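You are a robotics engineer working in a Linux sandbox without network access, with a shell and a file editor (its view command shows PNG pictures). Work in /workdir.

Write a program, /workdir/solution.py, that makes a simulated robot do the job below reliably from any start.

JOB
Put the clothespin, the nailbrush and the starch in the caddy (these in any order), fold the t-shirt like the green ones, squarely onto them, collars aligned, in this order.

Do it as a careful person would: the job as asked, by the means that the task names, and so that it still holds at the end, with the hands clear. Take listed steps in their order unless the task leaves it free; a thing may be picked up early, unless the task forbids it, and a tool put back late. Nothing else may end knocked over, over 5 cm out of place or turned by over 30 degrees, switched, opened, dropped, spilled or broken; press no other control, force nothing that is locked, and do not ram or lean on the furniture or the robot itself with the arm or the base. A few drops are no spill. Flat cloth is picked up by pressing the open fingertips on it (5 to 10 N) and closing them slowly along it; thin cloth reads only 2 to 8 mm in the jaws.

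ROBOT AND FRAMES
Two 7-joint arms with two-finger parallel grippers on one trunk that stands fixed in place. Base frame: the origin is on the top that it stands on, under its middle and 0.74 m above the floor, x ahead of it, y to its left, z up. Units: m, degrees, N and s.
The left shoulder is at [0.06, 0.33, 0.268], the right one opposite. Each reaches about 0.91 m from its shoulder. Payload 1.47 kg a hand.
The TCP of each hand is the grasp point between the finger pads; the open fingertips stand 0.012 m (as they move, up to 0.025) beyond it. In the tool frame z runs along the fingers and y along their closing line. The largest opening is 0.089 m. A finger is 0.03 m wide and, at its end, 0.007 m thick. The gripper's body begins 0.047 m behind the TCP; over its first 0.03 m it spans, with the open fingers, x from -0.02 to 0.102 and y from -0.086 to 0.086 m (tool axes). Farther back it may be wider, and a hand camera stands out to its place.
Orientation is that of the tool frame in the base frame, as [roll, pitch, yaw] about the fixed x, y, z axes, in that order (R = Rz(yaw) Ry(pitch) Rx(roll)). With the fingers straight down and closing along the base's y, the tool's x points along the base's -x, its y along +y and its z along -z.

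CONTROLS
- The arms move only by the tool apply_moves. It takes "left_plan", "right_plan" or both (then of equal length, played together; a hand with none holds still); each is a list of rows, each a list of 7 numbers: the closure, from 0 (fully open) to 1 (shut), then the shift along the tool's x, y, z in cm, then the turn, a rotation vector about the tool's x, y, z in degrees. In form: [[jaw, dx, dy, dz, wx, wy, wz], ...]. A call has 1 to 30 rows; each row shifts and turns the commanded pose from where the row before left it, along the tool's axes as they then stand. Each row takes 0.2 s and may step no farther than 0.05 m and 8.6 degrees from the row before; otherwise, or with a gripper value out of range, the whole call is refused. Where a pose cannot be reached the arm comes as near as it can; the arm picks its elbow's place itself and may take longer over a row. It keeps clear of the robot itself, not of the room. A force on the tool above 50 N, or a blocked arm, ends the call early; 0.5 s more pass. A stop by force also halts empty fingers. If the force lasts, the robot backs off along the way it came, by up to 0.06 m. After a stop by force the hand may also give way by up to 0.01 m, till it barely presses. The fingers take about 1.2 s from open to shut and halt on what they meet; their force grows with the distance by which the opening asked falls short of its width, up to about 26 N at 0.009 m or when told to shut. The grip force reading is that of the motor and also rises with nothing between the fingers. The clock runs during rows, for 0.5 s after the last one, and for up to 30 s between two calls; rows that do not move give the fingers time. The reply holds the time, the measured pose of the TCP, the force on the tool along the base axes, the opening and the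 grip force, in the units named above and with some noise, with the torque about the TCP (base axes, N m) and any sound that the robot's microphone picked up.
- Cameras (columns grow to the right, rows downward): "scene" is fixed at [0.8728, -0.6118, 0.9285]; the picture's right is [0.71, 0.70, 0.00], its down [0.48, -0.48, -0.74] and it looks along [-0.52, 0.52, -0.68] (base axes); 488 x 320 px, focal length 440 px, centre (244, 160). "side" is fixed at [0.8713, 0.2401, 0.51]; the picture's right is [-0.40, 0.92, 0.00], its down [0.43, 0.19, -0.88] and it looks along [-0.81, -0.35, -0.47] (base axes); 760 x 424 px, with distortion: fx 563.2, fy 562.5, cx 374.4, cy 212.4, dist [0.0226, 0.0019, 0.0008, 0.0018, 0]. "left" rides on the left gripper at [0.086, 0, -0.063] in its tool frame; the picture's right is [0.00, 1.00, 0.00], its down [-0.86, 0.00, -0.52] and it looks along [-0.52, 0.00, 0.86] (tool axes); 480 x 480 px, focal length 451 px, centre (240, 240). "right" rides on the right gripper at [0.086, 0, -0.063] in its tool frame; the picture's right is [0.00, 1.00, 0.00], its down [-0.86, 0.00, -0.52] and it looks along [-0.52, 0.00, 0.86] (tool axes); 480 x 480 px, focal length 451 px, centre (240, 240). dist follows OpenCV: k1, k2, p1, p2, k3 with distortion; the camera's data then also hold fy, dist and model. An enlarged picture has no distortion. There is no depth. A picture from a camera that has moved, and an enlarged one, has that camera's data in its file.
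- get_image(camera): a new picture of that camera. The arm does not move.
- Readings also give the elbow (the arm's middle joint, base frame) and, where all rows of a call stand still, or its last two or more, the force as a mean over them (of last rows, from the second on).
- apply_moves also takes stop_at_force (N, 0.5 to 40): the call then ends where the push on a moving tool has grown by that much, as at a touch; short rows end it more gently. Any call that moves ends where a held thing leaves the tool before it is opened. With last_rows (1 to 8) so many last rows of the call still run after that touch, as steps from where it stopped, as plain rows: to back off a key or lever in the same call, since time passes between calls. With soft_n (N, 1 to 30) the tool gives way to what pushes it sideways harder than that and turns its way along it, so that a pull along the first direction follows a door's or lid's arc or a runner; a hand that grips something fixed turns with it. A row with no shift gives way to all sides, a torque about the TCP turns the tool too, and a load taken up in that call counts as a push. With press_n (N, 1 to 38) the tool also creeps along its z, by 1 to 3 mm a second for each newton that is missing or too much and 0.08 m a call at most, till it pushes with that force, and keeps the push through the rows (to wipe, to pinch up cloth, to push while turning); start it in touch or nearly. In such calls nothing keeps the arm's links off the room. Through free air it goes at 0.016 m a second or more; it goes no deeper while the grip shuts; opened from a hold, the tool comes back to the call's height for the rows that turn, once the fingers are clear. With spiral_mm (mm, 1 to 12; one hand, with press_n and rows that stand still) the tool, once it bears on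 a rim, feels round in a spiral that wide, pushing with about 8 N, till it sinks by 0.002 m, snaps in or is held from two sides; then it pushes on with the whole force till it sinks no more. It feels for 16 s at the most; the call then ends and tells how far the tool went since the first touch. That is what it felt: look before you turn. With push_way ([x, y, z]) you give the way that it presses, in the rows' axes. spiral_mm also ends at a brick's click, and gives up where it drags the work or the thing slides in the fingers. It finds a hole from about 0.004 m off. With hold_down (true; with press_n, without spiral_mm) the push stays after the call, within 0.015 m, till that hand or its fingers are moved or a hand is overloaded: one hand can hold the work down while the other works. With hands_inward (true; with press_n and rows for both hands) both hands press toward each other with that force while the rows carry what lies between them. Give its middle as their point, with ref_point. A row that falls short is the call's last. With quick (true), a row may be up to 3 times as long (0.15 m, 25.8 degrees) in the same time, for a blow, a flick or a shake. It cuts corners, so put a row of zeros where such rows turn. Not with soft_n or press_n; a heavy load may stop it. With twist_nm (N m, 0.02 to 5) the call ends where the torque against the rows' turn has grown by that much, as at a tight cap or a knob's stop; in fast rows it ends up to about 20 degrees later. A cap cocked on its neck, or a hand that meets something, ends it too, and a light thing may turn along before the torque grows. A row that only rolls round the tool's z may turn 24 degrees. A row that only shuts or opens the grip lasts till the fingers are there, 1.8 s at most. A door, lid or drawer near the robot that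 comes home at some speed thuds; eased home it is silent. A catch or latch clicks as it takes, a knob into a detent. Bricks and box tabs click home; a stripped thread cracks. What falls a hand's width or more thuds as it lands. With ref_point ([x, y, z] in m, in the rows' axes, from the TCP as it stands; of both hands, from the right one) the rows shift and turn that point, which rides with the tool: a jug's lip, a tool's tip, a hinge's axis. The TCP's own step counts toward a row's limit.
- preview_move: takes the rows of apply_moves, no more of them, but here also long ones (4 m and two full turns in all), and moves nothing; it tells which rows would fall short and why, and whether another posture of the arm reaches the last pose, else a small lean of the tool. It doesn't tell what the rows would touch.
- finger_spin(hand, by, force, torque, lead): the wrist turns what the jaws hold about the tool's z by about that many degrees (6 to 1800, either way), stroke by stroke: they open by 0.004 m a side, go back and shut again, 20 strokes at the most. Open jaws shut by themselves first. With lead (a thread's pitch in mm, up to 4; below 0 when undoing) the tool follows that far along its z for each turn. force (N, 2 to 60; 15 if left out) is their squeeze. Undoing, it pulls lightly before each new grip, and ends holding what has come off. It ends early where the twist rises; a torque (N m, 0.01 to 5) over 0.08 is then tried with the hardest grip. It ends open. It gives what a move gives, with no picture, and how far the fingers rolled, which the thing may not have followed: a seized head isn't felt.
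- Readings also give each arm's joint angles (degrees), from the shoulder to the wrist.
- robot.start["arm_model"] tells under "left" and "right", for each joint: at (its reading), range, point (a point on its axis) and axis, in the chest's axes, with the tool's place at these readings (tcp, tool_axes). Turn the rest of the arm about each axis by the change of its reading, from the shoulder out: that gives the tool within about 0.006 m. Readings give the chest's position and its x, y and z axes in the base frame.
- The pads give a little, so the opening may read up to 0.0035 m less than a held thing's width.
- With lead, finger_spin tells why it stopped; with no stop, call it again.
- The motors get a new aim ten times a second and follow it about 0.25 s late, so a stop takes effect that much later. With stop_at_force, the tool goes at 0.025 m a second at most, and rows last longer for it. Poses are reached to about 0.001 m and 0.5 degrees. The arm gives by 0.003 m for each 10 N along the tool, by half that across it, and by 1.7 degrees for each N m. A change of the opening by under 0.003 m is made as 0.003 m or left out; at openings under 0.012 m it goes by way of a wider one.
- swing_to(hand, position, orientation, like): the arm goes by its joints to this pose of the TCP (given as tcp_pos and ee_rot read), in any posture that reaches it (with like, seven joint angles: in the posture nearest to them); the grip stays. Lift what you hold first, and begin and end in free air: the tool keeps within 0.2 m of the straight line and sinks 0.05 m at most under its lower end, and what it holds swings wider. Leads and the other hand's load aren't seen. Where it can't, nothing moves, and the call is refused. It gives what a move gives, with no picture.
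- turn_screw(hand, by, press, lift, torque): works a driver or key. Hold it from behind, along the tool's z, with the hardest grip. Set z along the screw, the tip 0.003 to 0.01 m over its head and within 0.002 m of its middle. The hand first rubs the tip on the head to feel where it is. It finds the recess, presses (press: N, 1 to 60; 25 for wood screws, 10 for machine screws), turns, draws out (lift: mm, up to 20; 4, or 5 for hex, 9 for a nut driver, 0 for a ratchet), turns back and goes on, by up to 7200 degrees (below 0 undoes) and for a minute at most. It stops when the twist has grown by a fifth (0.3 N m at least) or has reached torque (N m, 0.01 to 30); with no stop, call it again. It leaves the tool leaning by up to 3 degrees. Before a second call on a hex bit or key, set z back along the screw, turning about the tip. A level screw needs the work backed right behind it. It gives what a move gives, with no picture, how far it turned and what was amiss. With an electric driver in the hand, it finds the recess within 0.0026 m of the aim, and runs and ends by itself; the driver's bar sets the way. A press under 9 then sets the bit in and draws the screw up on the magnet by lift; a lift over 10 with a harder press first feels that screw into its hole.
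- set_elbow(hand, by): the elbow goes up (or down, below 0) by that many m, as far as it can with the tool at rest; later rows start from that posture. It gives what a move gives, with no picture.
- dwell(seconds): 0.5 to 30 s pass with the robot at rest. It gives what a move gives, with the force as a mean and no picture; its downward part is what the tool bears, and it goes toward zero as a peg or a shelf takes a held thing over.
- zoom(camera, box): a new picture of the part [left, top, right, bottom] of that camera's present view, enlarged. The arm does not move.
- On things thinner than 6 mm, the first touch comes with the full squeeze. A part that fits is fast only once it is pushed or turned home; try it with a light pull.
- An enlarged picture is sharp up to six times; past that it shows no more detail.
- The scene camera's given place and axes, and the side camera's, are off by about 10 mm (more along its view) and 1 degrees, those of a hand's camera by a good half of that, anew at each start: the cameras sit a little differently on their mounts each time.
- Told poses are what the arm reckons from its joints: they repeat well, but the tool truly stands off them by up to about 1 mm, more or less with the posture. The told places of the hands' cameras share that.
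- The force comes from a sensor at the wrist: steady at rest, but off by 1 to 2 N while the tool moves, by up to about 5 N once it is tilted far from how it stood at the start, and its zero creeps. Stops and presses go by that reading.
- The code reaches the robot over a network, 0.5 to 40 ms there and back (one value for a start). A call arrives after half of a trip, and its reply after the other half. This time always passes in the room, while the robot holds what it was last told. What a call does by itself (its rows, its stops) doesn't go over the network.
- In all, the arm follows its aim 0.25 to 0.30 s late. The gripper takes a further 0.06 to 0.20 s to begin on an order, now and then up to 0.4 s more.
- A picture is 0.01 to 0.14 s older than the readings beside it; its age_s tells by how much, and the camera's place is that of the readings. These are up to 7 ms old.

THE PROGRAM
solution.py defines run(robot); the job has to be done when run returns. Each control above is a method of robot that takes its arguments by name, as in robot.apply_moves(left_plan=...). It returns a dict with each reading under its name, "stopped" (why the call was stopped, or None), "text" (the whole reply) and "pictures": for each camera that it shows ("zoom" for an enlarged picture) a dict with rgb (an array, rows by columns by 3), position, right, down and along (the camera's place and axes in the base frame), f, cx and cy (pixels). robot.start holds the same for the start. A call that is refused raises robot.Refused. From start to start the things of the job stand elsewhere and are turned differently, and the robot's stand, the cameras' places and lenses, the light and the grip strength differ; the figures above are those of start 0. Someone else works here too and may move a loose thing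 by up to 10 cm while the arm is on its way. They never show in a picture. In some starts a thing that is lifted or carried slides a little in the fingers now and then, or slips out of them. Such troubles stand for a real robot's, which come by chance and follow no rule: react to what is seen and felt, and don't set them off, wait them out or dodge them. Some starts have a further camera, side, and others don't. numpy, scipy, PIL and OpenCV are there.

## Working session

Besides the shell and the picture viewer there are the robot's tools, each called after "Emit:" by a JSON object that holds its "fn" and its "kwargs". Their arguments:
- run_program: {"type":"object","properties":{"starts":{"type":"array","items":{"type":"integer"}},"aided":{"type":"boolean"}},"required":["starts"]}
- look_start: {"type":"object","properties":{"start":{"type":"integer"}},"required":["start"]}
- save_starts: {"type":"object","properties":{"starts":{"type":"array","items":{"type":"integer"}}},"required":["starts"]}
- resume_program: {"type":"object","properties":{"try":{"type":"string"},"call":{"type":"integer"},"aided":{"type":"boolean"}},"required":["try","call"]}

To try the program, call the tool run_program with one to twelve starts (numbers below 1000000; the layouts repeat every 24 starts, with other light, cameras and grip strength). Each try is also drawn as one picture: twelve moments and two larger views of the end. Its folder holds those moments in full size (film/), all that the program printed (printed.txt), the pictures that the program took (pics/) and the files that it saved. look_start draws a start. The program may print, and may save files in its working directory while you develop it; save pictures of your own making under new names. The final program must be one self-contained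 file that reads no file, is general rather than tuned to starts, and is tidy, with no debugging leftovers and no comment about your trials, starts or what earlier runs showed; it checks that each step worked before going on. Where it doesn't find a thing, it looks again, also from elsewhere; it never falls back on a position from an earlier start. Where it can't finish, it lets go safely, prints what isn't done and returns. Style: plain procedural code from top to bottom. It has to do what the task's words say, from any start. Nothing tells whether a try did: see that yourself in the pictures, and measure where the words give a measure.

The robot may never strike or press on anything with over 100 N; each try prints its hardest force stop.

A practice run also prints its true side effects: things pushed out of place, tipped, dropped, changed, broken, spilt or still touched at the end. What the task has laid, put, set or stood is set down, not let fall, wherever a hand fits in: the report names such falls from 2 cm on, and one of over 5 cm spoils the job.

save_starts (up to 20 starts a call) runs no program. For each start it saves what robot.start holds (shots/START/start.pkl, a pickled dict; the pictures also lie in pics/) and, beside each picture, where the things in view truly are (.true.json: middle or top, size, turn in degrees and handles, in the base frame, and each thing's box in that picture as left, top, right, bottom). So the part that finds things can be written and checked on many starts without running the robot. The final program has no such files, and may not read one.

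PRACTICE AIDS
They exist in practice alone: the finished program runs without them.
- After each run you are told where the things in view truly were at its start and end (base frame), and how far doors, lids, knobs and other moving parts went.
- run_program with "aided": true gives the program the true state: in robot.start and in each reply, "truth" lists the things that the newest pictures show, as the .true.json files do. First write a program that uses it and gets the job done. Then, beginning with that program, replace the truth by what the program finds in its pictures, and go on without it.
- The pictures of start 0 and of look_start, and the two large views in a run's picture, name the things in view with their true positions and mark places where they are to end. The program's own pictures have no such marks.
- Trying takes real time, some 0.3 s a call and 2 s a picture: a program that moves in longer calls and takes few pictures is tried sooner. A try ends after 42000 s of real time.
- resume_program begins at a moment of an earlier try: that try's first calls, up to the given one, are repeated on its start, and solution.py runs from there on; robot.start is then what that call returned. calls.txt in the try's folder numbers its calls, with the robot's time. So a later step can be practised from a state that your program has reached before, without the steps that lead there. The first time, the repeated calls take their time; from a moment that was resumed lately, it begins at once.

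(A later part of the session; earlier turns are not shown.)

```bash
cd /workdir; cat src/c_see.py src/e_shapes.py
```

```text
# ---------------------------------------------------------------- pictures

def table_colour(hand, colours):
    """The table's colour as this camera renders it: the commonest nearly grey one in all its pictures."""
    some = colours[::12, ::12].reshape(-1, 3)
    some = some[(np.abs(some[:, :2] - (-0.1, 0.1)).max(1) < 0.3) & (some[:, 2] > 4.2)]
    seen = state["greys"][hand] = np.vstack([state["greys"][hand], some])
    counts, reds, blues = np.histogram2d(*seen[:, :2].T, bins=24, range=((-0.4, 0.2), (-0.2, 0.4)))
    red, blue = np.unravel_index(cv2.GaussianBlur(counts, (0, 0), 1).argmax(), counts.shape)
    return np.median(seen[np.hypot(*(seen[:, :2] - (reds[red] + 0.012, blues[blue] + 0.012)).T) < 0.06], axis=0)


def colour_masks(hand, rgb):
    """Masks of the known colours, judged against the table's."""
    logs = np.log(cv2.GaussianBlur(np.float32(rgb), (0, 0), 0.8) + 2)
    colours = np.dstack([logs[..., 0] - logs[..., 1], logs[..., 2] - logs[..., 1], logs[..., 1]])
    red, blue, light = np.moveaxis(colours - table_colour(hand, colours), 2, 0)
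    masks = {
        "table": (np.hypot(red, blue) < 0.11) & (light > -0.5),
        "yellow": (blue < -0.66) & (red > 0.05) & (red < 0.6 - 0.6 * (blue + 1)) & (red < -0.6 * blue),
        "sun": (blue < -0.58) & (red > 0.7) & (red < -1.9 * blue),
        "teal": (red < -0.2) & (blue > -0.3) & (blue < -0.05),
        "pile": (red < -0.12) & (blue < -0.38),
        "caddy": (red > 0.72) & (blue > -0.5 * red) & (blue < -0.1),
        "starch": (blue + 0.6 * red > 0.075) & (red < 0.2) & (blue > 0.02),
        "starch in the shade": (blue + 0.6 * red > 0.075) & (red < 0.2) & (blue > 0.14),
        "clothespin": (red > 0.25) & (blue > -0.03 - 0.06 * red) & (light > -1.1),
        "nailbrush": (red > 0.2) & (blue < -0.22) & (blue < -0.6 * red) & (blue > -2 * red),
    }
    return {name: np.uint8(mask & (light > -1.9)) for name, mask in masks.items()}


def look(hand):
    view = dict(state["robot"].get_image(camera=hand)["pictures"][hand], hand=hand)
    view["masks"] = colour_masks(hand, view["rgb"])
    return view


def look_down(hand, point, z):
    """A picture from straight above the point."""
    for yaw in sorted(bearing(hand, point) + np.arange(40, 321, 20), key=lambda yaw: abs(yaw - pose_now(hand)[3])):
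        if in_reach(hand, eye_pose(hand, point, z, yaw)):
            travel(hand, eye_pose(hand, point, z, yaw))
            break
    return look(hand)


def camera(view, mount=None):
    """Place and axes of the view's camera, corrected for how it sits on its mount."""
    mount = state["mount"][view["hand"]] if mount is None else mount
    axes = np.array([view["right"], view["down"], view["along"]], float).T
    return np.array(view["position"]) + axes @ mount[:3], axes @ Rotation.from_rotvec(mount[3:]).as_matrix()


def pixel_rays(view, pixels):
    centre = np.array([view["cx"], view["cy"]]) - 0.5
    return np.column_stack([(pixels - centre) / view["f"], np.ones(len(pixels))])


def on_plane(view, pixels, z):
    place, axes = camera(view)
    rays = pixel_rays(view, pixels) @ axes.T
    return place[:2] + rays[:, :2] * (place[2] - z) / np.maximum(-rays[:, 2:], 0.05)


def share_of_table_round(view, contour):
    inner, outer = (cv2.drawContours(np.zeros_like(view["masks"]["table"]), [contour], 0, 1, t) for t in (9, 21))
    cv2.drawContours(inner, [contour], 0, 1, -1)
    return view["masks"]["table"][outer > inner].sum() / max(1, (outer > inner).sum())


def outlines(view, mask, z, bridge=0.0, on_table=0.0):
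    """Outlines of a mask's patches on the plane at height z, the largest first."""
    mask = cv2.medianBlur(mask, 3)
    size = 2 * int(bridge / 2 * view["f"] / (view["position"][2] - z)) + 1
    disc = cv2.getStructuringElement(cv2.MORPH_ELLIPSE, (size, size))
    contours, _ = cv2.findContours(cv2.morphologyEx(mask, cv2.MORPH_CLOSE, disc),
                                   cv2.RETR_EXTERNAL, cv2.CHAIN_APPROX_NONE)
    contours = [c for c in contours if len(c) > 30 and share_of_table_round(view, c) >= on_table]
    return sorted((on_plane(view, c[:, 0], z) for c in contours), key=area_of, reverse=True)


def find_thing(view, name, slack=0.02):
    """Middle and long axis of the patch that has this thing's colour and size, or None."""
    length, width, height = SIZE[name]
    z = height if name in ("caddy", "pile") else height / 2
    best = None
    bridge = 0.004 if name == "clothespin" else 0.016
    masks = [mask for colour, mask in view["masks"].items() if colour.startswith(name)]
    for outline in (found for mask in masks for found in outlines(view, mask, z, bridge, on_table=0.3)):
        axis = tightest_axis(outline)
        if name == "clothespin":
            hull = cv2.convexHull(np.float32(outline * 1000))
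            m = cv2.moments(hull)
            axis = direction(np.degrees(np.arctan2(2 * m["mu11"], m["mu20"] - m["mu02"])) / 2)
        middle, a, b = box_along(outline, axis)
        misfit = max(abs(a - length), abs(b - width))
        if misfit < slack and area_of(outline) > 0.4 * length * width and distance(middle, MAST) > 0.1:
            best, slack = dict(middle=middle, axis=axis, outline=outline, misfit=misfit), misfit
    return best


def shirt_mask(view):
    return view["masks"]["yellow"] | view["masks"]["sun"] | view["masks"]["teal"]


def shirt_outline(view, z=0.004):
    found = outlines(view, shirt_mask(view), z, bridge=0.006)
    return found[0] if found and area_of(found[0]) > 0.004 else None


# ---------------------------------------------------------------- camera mounts

def plan_picture(view, corner, cell=0.0015, size=(800, 520)):
    """The view's fine detail as seen from above on a common grid, and the map from that grid to its pixels."""
    place, axes = camera(view)
    lens = np.array([[view["f"], 0, view["cx"] - 0.5], [0, view["f"], view["cy"] - 0.5], [0, 0, 1]])
    grid = lens @ axes.T @ np.array([[0, cell, 0], [cell, 0, 0], np.append(corner, 0.02) - place]).T
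    free = np.ones(view["rgb"].shape[:2], np.uint8)
    free[310:, :100] = free[310:, 380:] = 0
    free, grey = (cv2.warpPerspective(image, grid, size, flags=cv2.WARP_INVERSE_MAP | cv2.INTER_LINEAR)
                  for image in (free, np.log(np.float32(view["rgb"]).sum(2) + 30)))
    detail = cv2.GaussianBlur(grey, (0, 0), 0.8) - cv2.GaussianBlur(grey, (0, 0), 5)
    return detail, cv2.erode(free, np.ones((31, 31)), borderValue=0), grid


def matched_pixels(plan_a, plan_b, patch=10, search=18):
    """Pixels of the same spots in two views."""
    (a, free_a, grid_a), (b, free_b, grid_b) = plan_a, plan_b
    mask = np.pad((free_a & free_b)[30:-30, 30:-30], 30)
    corners = cv2.goodFeaturesToTrack(a, 60, 0.02, 7, mask=mask, blockSize=7)
    pairs, wide = [], patch + search
    for col, row in [] if corners is None else corners[:, 0].astype(int):
        fit = cv2.matchTemplate(b[row - wide:row + wide + 1, col - wide:col + wide + 1],
                                a[row - patch:row + patch + 1, col - patch:col + patch + 1], cv2.TM_CCOEFF_NORMED)
        y, x = np.unravel_index(fit.argmax(), fit.shape)
        if fit[y, x] > 0.8 and 0 < min(x, y) and max(x, y) < 2 * search:
            fine = [(c - a_) / (4 * b_ - 2 * a_ - 2 * c + 1e-9) for a_, b_, c in (fit[y, x - 1:x + 2], fit[y - 1:y + 2, x])]
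            pairs.append([grid_a @ [col, row, 1], grid_b @ [col + x - search + fine[0], row + y - search + fine[1], 1]])
    pairs = np.array(pairs).reshape(-1, 2, 3)
    return pairs[:, 0, :2] / pairs[:, 0, 2:], pairs[:, 1, :2] / pairs[:, 1, 2:]


def calibrate(views):
    """Find the mount errors of both hand cameras with which the rays to matched spots meet."""
    plans = [plan_picture(view, (-0.12, -0.6)) for view in views]
    matches = []
    for i, j in itertools.combinations(range(len(views)), 2):
        a, b = matched_pixels(plans[i], plans[j])
        matches.append((i, j, pixel_rays(views[i], a), pixel_rays(views[j], b)))
    usual = np.array([0.004, 0.004, 0.007, 0.009, 0.009, 0.009])

    def misses(errors):
        mounts = dict(zip(HANDS, errors.reshape(2, 6) * usual))
        cameras = [camera(view, mounts[view["hand"]]) for view in views]
        gaps = []
        for i, j, a, b in matches:
            across = np.cross(a @ cameras[i][1].T, b @ cameras[j][1].T)
            gaps.append(across @ (cameras[i][0] - cameras[j][0]) / np.linalg.norm(across, axis=1) / 0.001)
        gaps = np.concatenate(gaps)
        return np.append(gaps / (1 + gaps ** 2) ** softness, errors)

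    errors = np.zeros(12)
    for softness in (0.25, 0.4):
        errors = least_squares(misses, errors).x
    state["mount"] = dict(zip(HANDS, errors.reshape(2, 6) * usual))
    log("mount", {h: (m * [1000, 1000, 1000, 57, 57, 57]).round(1).tolist() for h, m in state["mount"].items()}, sum(len(m[2]) for m in matches))  # DEV


# ---------------------------------------------------------------- shapes of the shirt and the pile
# A frame is [x, y, angle]. A shirt's frame stands on the middle of its near end and points to the collar.

def mirrored(half):
    half = np.array(half)
    return np.vstack([half * (1, -1), half[::-1]])


FLAT = mirrored([(0, 0.156), (0.24, 0.161), (0.228, 0.2), (0.312, 0.253), (0.379, 0.135), (0.412, 0.066),
                 (0.425, 0.053), (0.414, 0.01)])
FOLDED = mirrored([(0, 0.084), (0.198, 0.092), (0.208, 0.06), (0.218, 0.05), (0.208, 0.01)])


def axes_of(frame):
    return np.array([direction(frame[2]), direction(frame[2] + 90)])


def placed(frame, points):
    return frame[:2] + np.asarray(points) @ axes_of(frame)


def in_frame(frame, points):
    return (points - frame[:2]) @ axes_of(frame).T


def evenly(outline, step):
    """The outline, anticlockwise, as points at equal steps."""
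    if cv2.contourArea(np.float32(outline), True) < 0:
        outline = outline[::-1]
    ring = np.vstack([outline, outline[:1]])
    gone = np.append(0, np.cumsum(np.linalg.norm(np.diff(ring, axis=0), axis=1)))
    return np.column_stack([np.interp(np.arange(0, gone[-1], step), gone, ring[:, k]) for k in (0, 1)])


def gaps_to(polygon, points):
    """Distances of the points from the polygon's edge."""
    edges = np.roll(polygon, -1, 0) - polygon
    offsets = points[:, None] - polygon
    share = np.clip((offsets * edges).sum(2) / ((edges ** 2).sum(1) + 1e-12), 0, 1)
    return np.linalg.norm(offsets - share[..., None] * edges, axis=2).min(1)


def depths_in(convex, points):
    """How deep the points lie in an anticlockwise convex polygon, below zero outside."""
    inward = np.array([left_of(unit(edge)) for edge in np.roll(convex, -1, 0) - convex])
    return (points @ inward.T - (convex * inward).sum(1)).min(1)


def fit_frame(outline, shape, guess):
    """The frame near the guess in which the shape matches the outline, and the mean gap that is left."""
    points, frame = evenly(outline, 0.006), np.array(guess, float)
    for softness in (0.02, 0.004):
        frame = least_squares(lambda f: gaps_to(shape, in_frame(f, points)), frame, loss="cauchy",
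                              f_scale=softness, x_scale=(0.01, 0.01, 3)).x
    return frame, gaps_to(shape, in_frame(frame, points)).mean()


def folded_frame(outline):
    """The frame of a folded shirt, told by the collar's two tips."""
    middle, axis = box_along(outline, tightest_axis(outline))[0], angle_of(tightest_axis(outline))
    guesses = [(*(middle - 0.109 * direction(turn)), turn) for turn in axis + np.arange(0, 360, 90)]
    return np.array(min(guesses, key=lambda guess: fit_frame(outline, FOLDED, guess)[1]))


def covered_share(outline, frame, along, across):
    """How much of a rectangle in the frame lies within the outline."""
    spots = placed(frame, list(itertools.product(np.linspace(*along, 14), np.linspace(*across, 14))))
    return np.mean([depth_in(outline, spot) > 0 for spot in spots])


def last_inside(outline, point, way):
    """Where the line from a point within the outline leaves it."""
    while depth_in(outline, point) > 0:
        point = point + 0.001 * way
    return point


def inward_at(outline, tip):
    """The direction from a corner into the cloth, and the share of a small disc round it that is cloth."""
    disc = [radius * direction(turn) for radius in (0.012, 0.019, 0.025) for turn in range(0, 360, 6)]
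    cloth = [step for step in disc if depth_in(outline, tip + step) > 0]
    return unit(np.sum(cloth, axis=0) if cloth else outline.mean(0) - tip), len(cloth) / len(disc)


def stitch_scores(view, points):
    """For points of an outline, a millimetre apart, how dark a line of stitches runs 12 mm inside it."""
    ahead = np.roll(points, -12, 0) - np.roll(points, 12, 0)
    inward = ahead[:, ::-1] * (-1, 1) / np.linalg.norm(ahead, axis=1)[:, None]
    band = points + np.arange(0, 0.02, 0.001)[:, None, None] * inward
    place, axes = camera(view)
    rays = (np.dstack([band, np.full(band.shape[:2], 0.004)]) - place) @ axes
    pixels = np.float32(rays[..., :2] / rays[..., 2:] * view["f"] + (view["cx"] - 0.5, view["cy"] - 0.5))
    light = cv2.remap(np.log(np.float32(view["rgb"][..., 1]) + 5), pixels, None, cv2.INTER_CUBIC)
    light = uniform_filter1d(light, 50, axis=1, mode="wrap")
    return np.max([np.minimum(light[k - 5:k - 3].mean(0), light[k + 4:k + 6].mean(0)) - light[k - 1:k + 2].mean(0)
                   for k in range(9, 14)], axis=0)


def stitched_edges(view, outline):
    """The outline's straight runs, anticlockwise, as (start, end, stitch score)."""
    points = evenly(gaussian_filter1d(outline, 1.5, axis=0, mode="wrap"), 0.001)
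    scores, edges = stitch_scores(view, points), []
    corners = cv2.approxPolyDP(np.float32(points * 1000), 4, True)[:, 0] / 1000
    corners = sorted(np.linalg.norm(points - corner, axis=1).argmin() for corner in corners)
    for first, last in itertools.permutations(corners, 2):
        run = np.arange(first, last + len(points) * (last < first) + 1) % len(points)
        length = distance(points[first], points[last])
        bow = np.abs((points[run] - points[first]) @ left_of(unit(points[last] - points[first]))).max()
        if length > 0.07 and len(run) < 1150 * length and bow < 0.003 + 0.05 * length:
            edges.append((points[first], points[last], np.median(scores[run][20:-20])))
    return edges


def find_hem(view, outline):
    """The two ends of the hem where it is a part of the outline, or None."""
    hems = [(a, b) for a, b, score in stitched_edges(view, outline)
            if 0.2 < distance(a, b) < 0.335 and score > (0.018 if 0.295 < distance(a, b) < 0.325 else 0.03)]
    return max(hems, key=lambda ends: distance(*ends), default=None)


def free_corners(view, outline):
    """The outline's corners, first those that are sharp, belong to a cuff and lie near the right arm."""
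    cuff_ends = [end for a, b, score in stitched_edges(view, outline)
                 if distance(a, b) < 0.125 and 0.035 < score < 0.115 for end in (a, b)]
    corners = cv2.convexHull(cv2.approxPolyDP(np.float32(outline * 1000), 4, True))[:, 0] / 1000
    return sorted(corners, key=lambda corner: inward_at(outline, corner)[1] + 0.8 * distance(corner, SHOULDER[RIGHT])
                  - 0.15 * any(distance(corner, end) < 0.012 for end in cuff_ends))


def shows_print(view):
    return bool([found for found in outlines(view, view["masks"]["teal"], 0.004)
                 if area_of(found) > 0.002 and depth_in(shirt_outline(view), found.mean(0)) > 0])


# ---------------------------------------------------------------- room to work in

def table_outline(views):
    patches = [outlines(view, cv2.erode(view["masks"]["table"], np.ones((5, 5))), 0.0) for view in views]
    points = np.vstack([patch for found in patches for patch in found if area_of(patch) > 0.02])
    return cv2.approxPolyDP(cv2.convexHull(np.float32(points * 1000)), 3, True)[:, 0] / 1000


def footprint(thing, name):
    corners = np.array([(1, 1), (-1, 1), (-1, -1), (1, -1)]) * SIZE[name][:2] / 2
    return placed(np.append(thing["middle"], angle_of(thing["axis"])), corners)


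def robot_footprints():
    ring = np.array([direction(turn) for turn in range(0, 360, 20)])
    return [MAST + 0.05 * ring, *(base + 0.065 * ring for base in SHOULDER.values())]


def plan_room():
    """Where the spread shirt lies best, and the shift of the caddy that makes room for it."""
    table, bases = state["table"], np.array([SHOULDER[LEFT], SHOULDER[RIGHT]])
    fixed = [footprint(state["pile"], "pile"), *robot_footprints()]
    rim, caddy_rim = evenly(FLAT, 0.02), evenly(footprint(state["caddy"], "caddy"), 0.03)
    swept_area = np.vstack([rim, rim + (0.06, 0), *(rim[::3] * (1, share) for share in (0.2, 0.45, 0.7))])

    def faults(plan):
        caddy = footprint(state["caddy"], "caddy") + plan[3:]
        cloth, swept = placed(plan, rim), placed(plan, swept_area)
        hem = placed(plan, [(0.012, across) for across in (0.14, 0.06, -0.06, -0.14)])
        cuffs = placed(plan, [(0.3, 0.25), (0.3, -0.25)])
        return np.maximum(0, np.concatenate([
            depths_in(caddy, swept) + 0.03,
            0.1 * (depths_in(caddy, swept) + 0.075),
            *(depths_in(obstacle, swept) + 0.02 for obstacle in fixed),
            *(3 * (depths_in(obstacle, caddy_rim + plan[3:]) + 0.025) for obstacle in fixed),
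            3 * (0.015 - depths_in(table, caddy)),
            0.5 * (0.015 - depths_in(table, cloth)),
            3 * (0.03 - depths_in(table, np.vstack([hem, cuffs]))),
            4 * (0.13 - np.linalg.norm(hem - MAST, axis=1)),
            0.1 * (0.17 - np.linalg.norm(hem - MAST, axis=1)),
            2 * (0.16 - np.linalg.norm(hem[[0, -1]] - bases, axis=1)),
            [0.002 * abs(plan[2]), 0.15 * abs(plan[1]), 0.015 * np.linalg.norm(plan[3:])]]))

    fits = [least_squares(faults, (0.13, 0.01, 1, *shift), x_scale=(0.01, 0.01, 3, 0.01, 0.01), max_nfev=40)
            for shift in ((0, -0.01), (-0.05, -0.12), (0, -0.25))]
    plan = min(fits, key=lambda fit: fit.cost).x
    return plan[:3], plan[3:]
```

```bash
cd /workdir; cat src/d_items.py src/dev.py src/x010.py src/q0.py src/q1.py
```

```text
# ---------------------------------------------------------------- the three things and the caddy

# Each thing's place in the caddy (along and across it), the side of it that the jaws span,
# and how far from its middle it is taken.
SLOTS = {
    "nailbrush": ((-0.027, -0.026), 0.030, 0.015),
    "clothespin": ((-0.024, 0.028), 0.022, 0.015),
    "starch": ((0.045, 0.0), 0.066, 0.0),
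}
LOOKOUTS = [(0.38, -0.15), (0.38, -0.45), (0.42, 0.05)]
PILE_LOOKOUTS = [(0.33, 0.3), (0.25, 0.58), (-0.05, 0.58)]


def look_from(point):
    travel(RIGHT, eye_pose(RIGHT, point, 0.58, 270))
    return look(RIGHT)


def search(name, near):
    """Look for a thing from above, first from the lookout nearest to a point."""
    for point in sorted(LOOKOUTS, key=lambda lookout: distance(lookout, near)):
        found = find_thing(look_from(point), name, slack=0.016)
        if found:
            return found
    return None


def slot_in(caddy, name):
    """The thing's place in the caddy and the hand's yaw there, with the camera away from the shoulder."""
    outward = caddy["axis"] * np.sign(caddy["axis"] @ (caddy["middle"] - SHOULDER[RIGHT]))
    along, across = SLOTS[name][0]
    point = caddy["middle"] + along * outward + across * left_of(outward)
    return point, wound(RIGHT, point, angle_of(-outward))


def grip_pose(name, middle, yaw, z, opening, tilt):
    point = middle - SLOTS[name][2] * direction(yaw)
    return pose_at(RIGHT, point, z + 0.015 * np.sin(np.radians(tilt)), yaw, opening, tilt * direction(yaw))


def holds(name):
    return opening_of(RIGHT) > SLOTS[name][1] - 0.012


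def nudge(name, middle):
    """Draw a thing that leaves no room for the fingers away from the caddy, with the fingertips on its top."""
    top = changed(pose_now(RIGHT), opening=0)
    top[:3] = *middle, SIZE[name][2] + TIP
    move({RIGHT: changed(pose_now(RIGHT), 0.04)}, {RIGHT: changed(top, 0.06)})
    move({RIGHT: changed(top, 0.01)})
    move({RIGHT: changed(top, -0.006)}, stop_at_force=3)
    move({RIGHT: changed(pose_now(RIGHT), shift=0.03 * unit(middle - state["caddy"]["middle"]))}, step=0.008, press_n=3)


def pick(name, thing, tilt):
    """Take the thing, looking at it again on the way down. True if it is in the hand."""
    span = SLOTS[name][1]
    wide = span + 0.02
    for z in (0.16, 0.06, 0.06, 0.06):
        yaw = angle_of(thing["axis"]) + (90 if name == "starch" else 0)
        yaw += half_turns(RIGHT, [(thing["middle"], yaw)])
        aim = thing["middle"]
        move({RIGHT: pose_at(RIGHT, aim, z, yaw, wide)}, step=0.12)
        thing = find_thing(look(RIGHT), name, slack=0.028)
        if thing is None:
            return False
        if z < 0.1 and distance(thing["middle"], aim) < 0.006:
            break
    yaw += (angle_of(thing["axis"]) + (90 if name == "starch" else 0) - yaw + 90) % 180 - 90
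    log("pick", name, thing["middle"].round(4), round(angle_of(thing["axis"]), 1), truth(name))  # DEV
    low = grip_pose(name, thing["middle"], yaw, 0.003 if span < 0.05 else 0.0, wide, tilt)
    move({RIGHT: changed(low, 0.035)})
    if move({RIGHT: low}, stop_at_force=8):
        move({RIGHT: changed(low, opening=span - 0.005 if name == "starch" else 0)})
    else:
        nudge(name, thing["middle"])
    move({RIGHT: changed(pose_now(RIGHT), 0.1)})
    return state["opening"][RIGHT] < wide and holds(name)


def set_in(name, caddy, tilt):
    """Lower the held thing into the caddy until it stands, and let go. True if it was set down there."""
    point, yaw = slot_in(caddy, name)
    shut = state["opening"][RIGHT]
    floor = 0.004 + (0.003 if SLOTS[name][1] < 0.05 else 0.0)
    for shift in ((0, 0), (0.01, 0), (-0.01, 0), (0, 0.01), (0, -0.01), None):
        aim = caddy["middle"] if shift is None else point + shift[0] * direction(yaw) + shift[1] * direction(yaw + 90)
        low = grip_pose(name, aim, yaw, floor - 0.001, shut, tilt)
        if tips_now(RIGHT)[2] > 0.08:
            move({RIGHT: changed(low, 0.1)})
        move({RIGHT: changed(low, 0.052)})
        if not holds(name):
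            return False
        move({RIGHT: low}, stop_at_force=5)
        if pose_now(RIGHT)[2] < low[2] + 0.013 or shift is None:
            break
        move({RIGHT: changed(pose_now(RIGHT), 0.02)})
    here = changed(pose_now(RIGHT), opening=opening_of(RIGHT) + 0.008)
    move({RIGHT: here}, {RIGHT: here}, {RIGHT: changed(here, 0.1)})
    return True


def look_at_caddy(near=None):
    """Find the caddy again, and name the things that do not show in it."""
    for point in (state["caddy"]["middle"] if near is None else near, *LOOKOUTS):
        view = look_from((max(point[0], 0.33), point[1]))
        caddy = find_thing(view, "caddy")
        if caddy:
            state["caddy"] = caddy
            inside = {name: sum(area_of(patch) for patch in outlines(view, view["masks"][name], 0.025, 0.008)
                                if depth_in(footprint(caddy, "caddy"), patch.mean(0)) > 0.008) for name in SLOTS}
            log("inside", {name: round(inside[name] / SIZE[name][0] / SIZE[name][1], 2) for name in SLOTS})  # DEV
            return [name for name in SLOTS if inside[name] < 0.15 * SIZE[name][0] * SIZE[name][1]]
    raise NotDone("the caddy is not to be seen")


def fill_caddy():
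    """Put in the things that lie on the table. Gives the names of those that did not get there."""
    failed = []
    for name in SLOTS:
        for _ in range(5):
            look_at_caddy()
            thing = search(name, state["caddy"]["middle"] + (0.1, 0))
            tilt = 15 if distance(state["caddy"]["middle"], SHOULDER[RIGHT]) < 0.24 else 0
            if thing and pick(name, thing, tilt) and set_in(name, state["caddy"], tilt):
                break
        else:
            failed.append(name)
    return failed


def slide_caddy(target):
    """Take the caddy by the rim of a wall and slide it over the table to the target."""
    for _ in range(4):
        caddy = state["caddy"]
        shift = target - caddy["middle"]
        if np.linalg.norm(shift) < 0.012:
            return
        walls = [(caddy["middle"] + side * (size / 2 - 0.002) * axis, axis) for side in (1, -1)
                 for size, axis in zip(SIZE["caddy"], (caddy["axis"], left_of(caddy["axis"])))]
        point, across = max(walls, key=lambda wall: min(distance(wall[0] + k * shift, SHOULDER[RIGHT]) for k in (0, 1)))
        yaw = angle_of(across) + 90
        yaw += half_turns(RIGHT, [(point, yaw), (point + shift, yaw)])
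        low = pinch_pose(RIGHT, point, 0.033, yaw, 0.03)
        travel(RIGHT, changed(low, 0.1))
        move({RIGHT: changed(low, 0.02)})
        if move({RIGHT: low}, stop_at_force=5):
            move({RIGHT: changed(low, opening=0)})
            move({RIGHT: changed(low, 0.001, 0, shift)}, step=0.015)
        here = changed(pose_now(RIGHT), opening=0.024)
        move({RIGHT: here}, {RIGHT: changed(here, 0.1)})
        look_at_caddy(target)
        log("slid", target.round(3), state["caddy"]["middle"].round(3), truth("caddy"))  # DEV
    raise NotDone("the caddy does not slide to its place")


def look_at_pile(points):
    """Find the pile from above one of the points, and its frame from right above it."""
    for point in points:
        pile = find_thing(look_down(LEFT, point, 0.5), "pile", slack=0.035)
        if pile and distance(pile["middle"], point) > 0.04:
            pile = find_thing(look_down(LEFT, pile["middle"], 0.5), "pile", slack=0.035)
        if pile:
            state["pile"] = dict(pile, frame=folded_frame(pile["outline"]))
            log("pile", state["pile"]["frame"].round(3), pile["middle"].round(3), round(pile["misfit"], 3), truth("folded green t-shirt"))  # DEV
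            return
    raise NotDone("the pile is not to be seen")


def survey():
    """Look over the table with both hand cameras, calibrate them, and find the caddy and the pile."""
    move({LEFT: eye_pose(LEFT, (0.38, 0.55), 0.58, 90), RIGHT: eye_pose(RIGHT, (0.38, -0.15), 0.58, 270)}, step=0.12)
    views = [look(LEFT), look(RIGHT)]
    move({LEFT: eye_pose(LEFT, (0.36, 0.15), 0.6, 90), RIGHT: eye_pose(RIGHT, (0.38, -0.45), 0.58, 270)}, step=0.12)
    views += [look(LEFT), look(RIGHT)]
    heaps = [outline for outline in (shirt_outline(view, 0.02) for view in views) if outline is not None]
    heap = max(heaps, key=area_of).mean(0) if heaps else (0, 0)
    spots = {LEFT: np.array([max(heap[0], 0.33), max(heap[1], 0.1)]), RIGHT: np.array([0.38, min(heap[1] - 0.3, -0.2)])}
    for yaw in (90, 180, 270):
        move({hand: pose_at(hand, spot - 0.08 * direction(yaw), 0.26, wound(hand, spot, yaw), MAX_OPENING)
              for hand, spot in spots.items()}, step=0.12)
        views += [look(LEFT), look(RIGHT)]
    calibrate(views)
    state["table"] = table_outline(views[:4])
    caddies, piles = ([found for found in (find_thing(view, name, 0.035) for view in views[:4]) if found]
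                      for name in ("caddy", "pile"))
    state["caddy"] = min(caddies, key=lambda found: found["misfit"], default=dict(middle=np.array(LOOKOUTS[0])))
    look_at_pile([pile["middle"] for pile in piles] + PILE_LOOKOUTS)
    park(LEFT)


import os, pickle, time, traceback
def log(*a):
    with open('log.txt','a') as f: print(*a,file=f)
def startno(): return int(os.getcwd().split('start')[-1].split('_')[0])
def truth(name='yellow t-shirt'):
    return state.setdefault('truth',{}).get(name)
def keep_truth(r):
    for t in r.get('truth') or []: state.setdefault('truth',{})[t['name']]=t
    g=[(t['centre'],t['yaw']) for t in r.get('truth') or [] if 'green' in t['name']]
    if g: state['greens']=g
def report(r,hs,n):
    t=time.time(); dt=t-state.get('clock',t); state['clock']=t
    log(f"  [{state.get('tag','')}] rows {n} t {r['time_s']} real {dt:.0f}",*[f"{h[0]} {tips_now(h).round(3).tolist()} {pose_now(h)[3:6].round().astype(int).tolist()} F{r[h+'_ft_force']} o{r[h+'_opening']} g{r[h+'_gripper_force']} e{r[h+'_elbow'][0]:.2f}" for h in hs],r['stopped'] or '',*[l[:260] for l in r['text'].split('\n') if 'short' in l or 'sound' in l.lower()])
def save(r,name):
    state['n']=state.get('n',0)+1
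    pickle.dump(dict(r,state={k:v for k,v in state['readings'].items() if k not in('pictures','truth','arm_model')},mount=state['mount']),open(f"{state['n']:02d}_{state.get('tag','')}_{name}.pkl",'wb'))
def look(hand):
    r=state['robot'].get_image(camera=hand); keep_truth(r); save(r,hand)
    view=dict(r['pictures'][hand],hand=hand); view['masks']=colour_masks(hand,view['rgb']); return view
def watch(c,half,name=''):
    for cam in ('scene','side'):
        p=state['robot'].start['pictures'].get(cam)
        if p is None: continue
        d=np.array(c)-p['position']; z=d@p['along']; u=d@p['right']/z*p['f']+p['cx']; v=d@p['down']/z*p['f']+p['cy']; k=half/z*p['f']
        H,W=p['rgb'].shape[:2]; box=[int(max(0,u-k)),int(max(0,v-k)),int(min(W,u+k)),int(min(H,v+k))]
        if box[2]-box[0]>20 and box[3]-box[1]>20:
            try: r=state['robot'].zoom(camera=cam,box=box); keep_truth(r); save(r,name+cam)
            except state['robot'].Refused as e: log('refused',e)
def tag(t): state['tag']=t
V = {}
def dock_for(bundle):
    """Where both hands reach the pile: next to the folded shirt, on its left."""
    pile = state["pile"]
    return np.array([0.385, bundle[:, 1].max() + 0.07 + (footprint(pile, "pile") - pile["middle"])[:, 1].max()])
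def run(robot):
    state.update(robot=robot, readings=robot.start, opening={h: MAX_OPENING for h in HANDS}, mount={h: np.zeros(6) for h in HANDS}, greys={h: np.zeros((0, 3)) for h in HANDS}); keep_truth(robot.start)
    k = startno() // 24 % 12; state["t0"] = time.time()
    V.update(far=(0.54, 0.57)[k // 6], crease=0.099, cross=0.245, limit=4500, force=8, tilt=(20, 35)[k // 2 % 2], over=(0.005, 0.02)[k % 3 == 2])
    V.update([dict(inset=0.02, jaws=0.06, gather=0.048), dict(inset=0.013, jaws=0.046, gather=0.035)][k % 2])
    log(k, V)
    try:
        tag("survey"); survey()
        tag("items")
        if QUICK: look_at_caddy()
        else: log("failed", fill_caddy(), look_at_caddy())
        tag("room"); state["work"], shift = plan_room(); home = state["caddy"]["middle"]; log("room", state["work"].round(3), shift.round(3), home.round(3), truth("caddy"))
        if QUICK:
            park(RIGHT); outline = placed(state["work"], FOLDED + (0.205, 0)); heap = overview()[1]; log("heap", heap.min(0), heap.max(0))
            look_at_pile([state["pile"]["middle"], *PILE_LOOKOUTS]); rest, turned = state["pile"]["middle"], state["pile"]["frame"][2]; dock = dock_for(outline)
            dock[1] = max(dock[1], heap[:, 1].max() + 0.14) if MOCK == 0 else dock[1]
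            bundle = evenly(cv2.convexHull(np.float32(heap))[:, 0], 0.02) if not MOCK else footprint(dict(middle=outline.mean(0), axis=direction(state["work"][2])), "pile")
            tag("dock"); push_pile(dock, 180, bundle); watch([*dock, 0.03], 0.2); tag("home"); push_pile(rest, turned); log("rest", rest, state["pile"]["middle"]); park(LEFT); return
        slide_caddy(home + shift)
        outline, heading = fold_shirt(); watch([*outline.mean(0), 0.02], 0.17)
        tag("dock"); look_at_pile([state["pile"]["middle"], *PILE_LOOKOUTS]); rest, turned = state["pile"]["middle"], state["pile"]["frame"][2]
        push_pile(dock_for(outline), 180, footprint(dict(middle=box_along(outline, direction(heading))[0], axis=direction(heading)), "pile"))
        tag("lay"); lay_on_pile(outline, heading, False); outline, beyond = misfit_on_pile()
        error = (beyond[2:] - beyond[:2]) / 2
        if np.abs(error).max() > 0.012 and time.time() - state["t0"] < 7000:
            try: tag("relay"); lay_on_pile(outline, state["pile"]["frame"][2] % 360 - 180, True, -error)
            except NotDone as e: log("NOTDONE", e); release(HANDS); park(RIGHT)
            misfit_on_pile()
        tag("home"); push_pile(rest, turned); misfit_on_pile()
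        tag("back"); park(LEFT); slide_caddy(home); park(RIGHT)
    except (Exception, SystemExit):
        log(traceback.format_exc())
MOCK = 0
QUICK = False
QUICK = True
```

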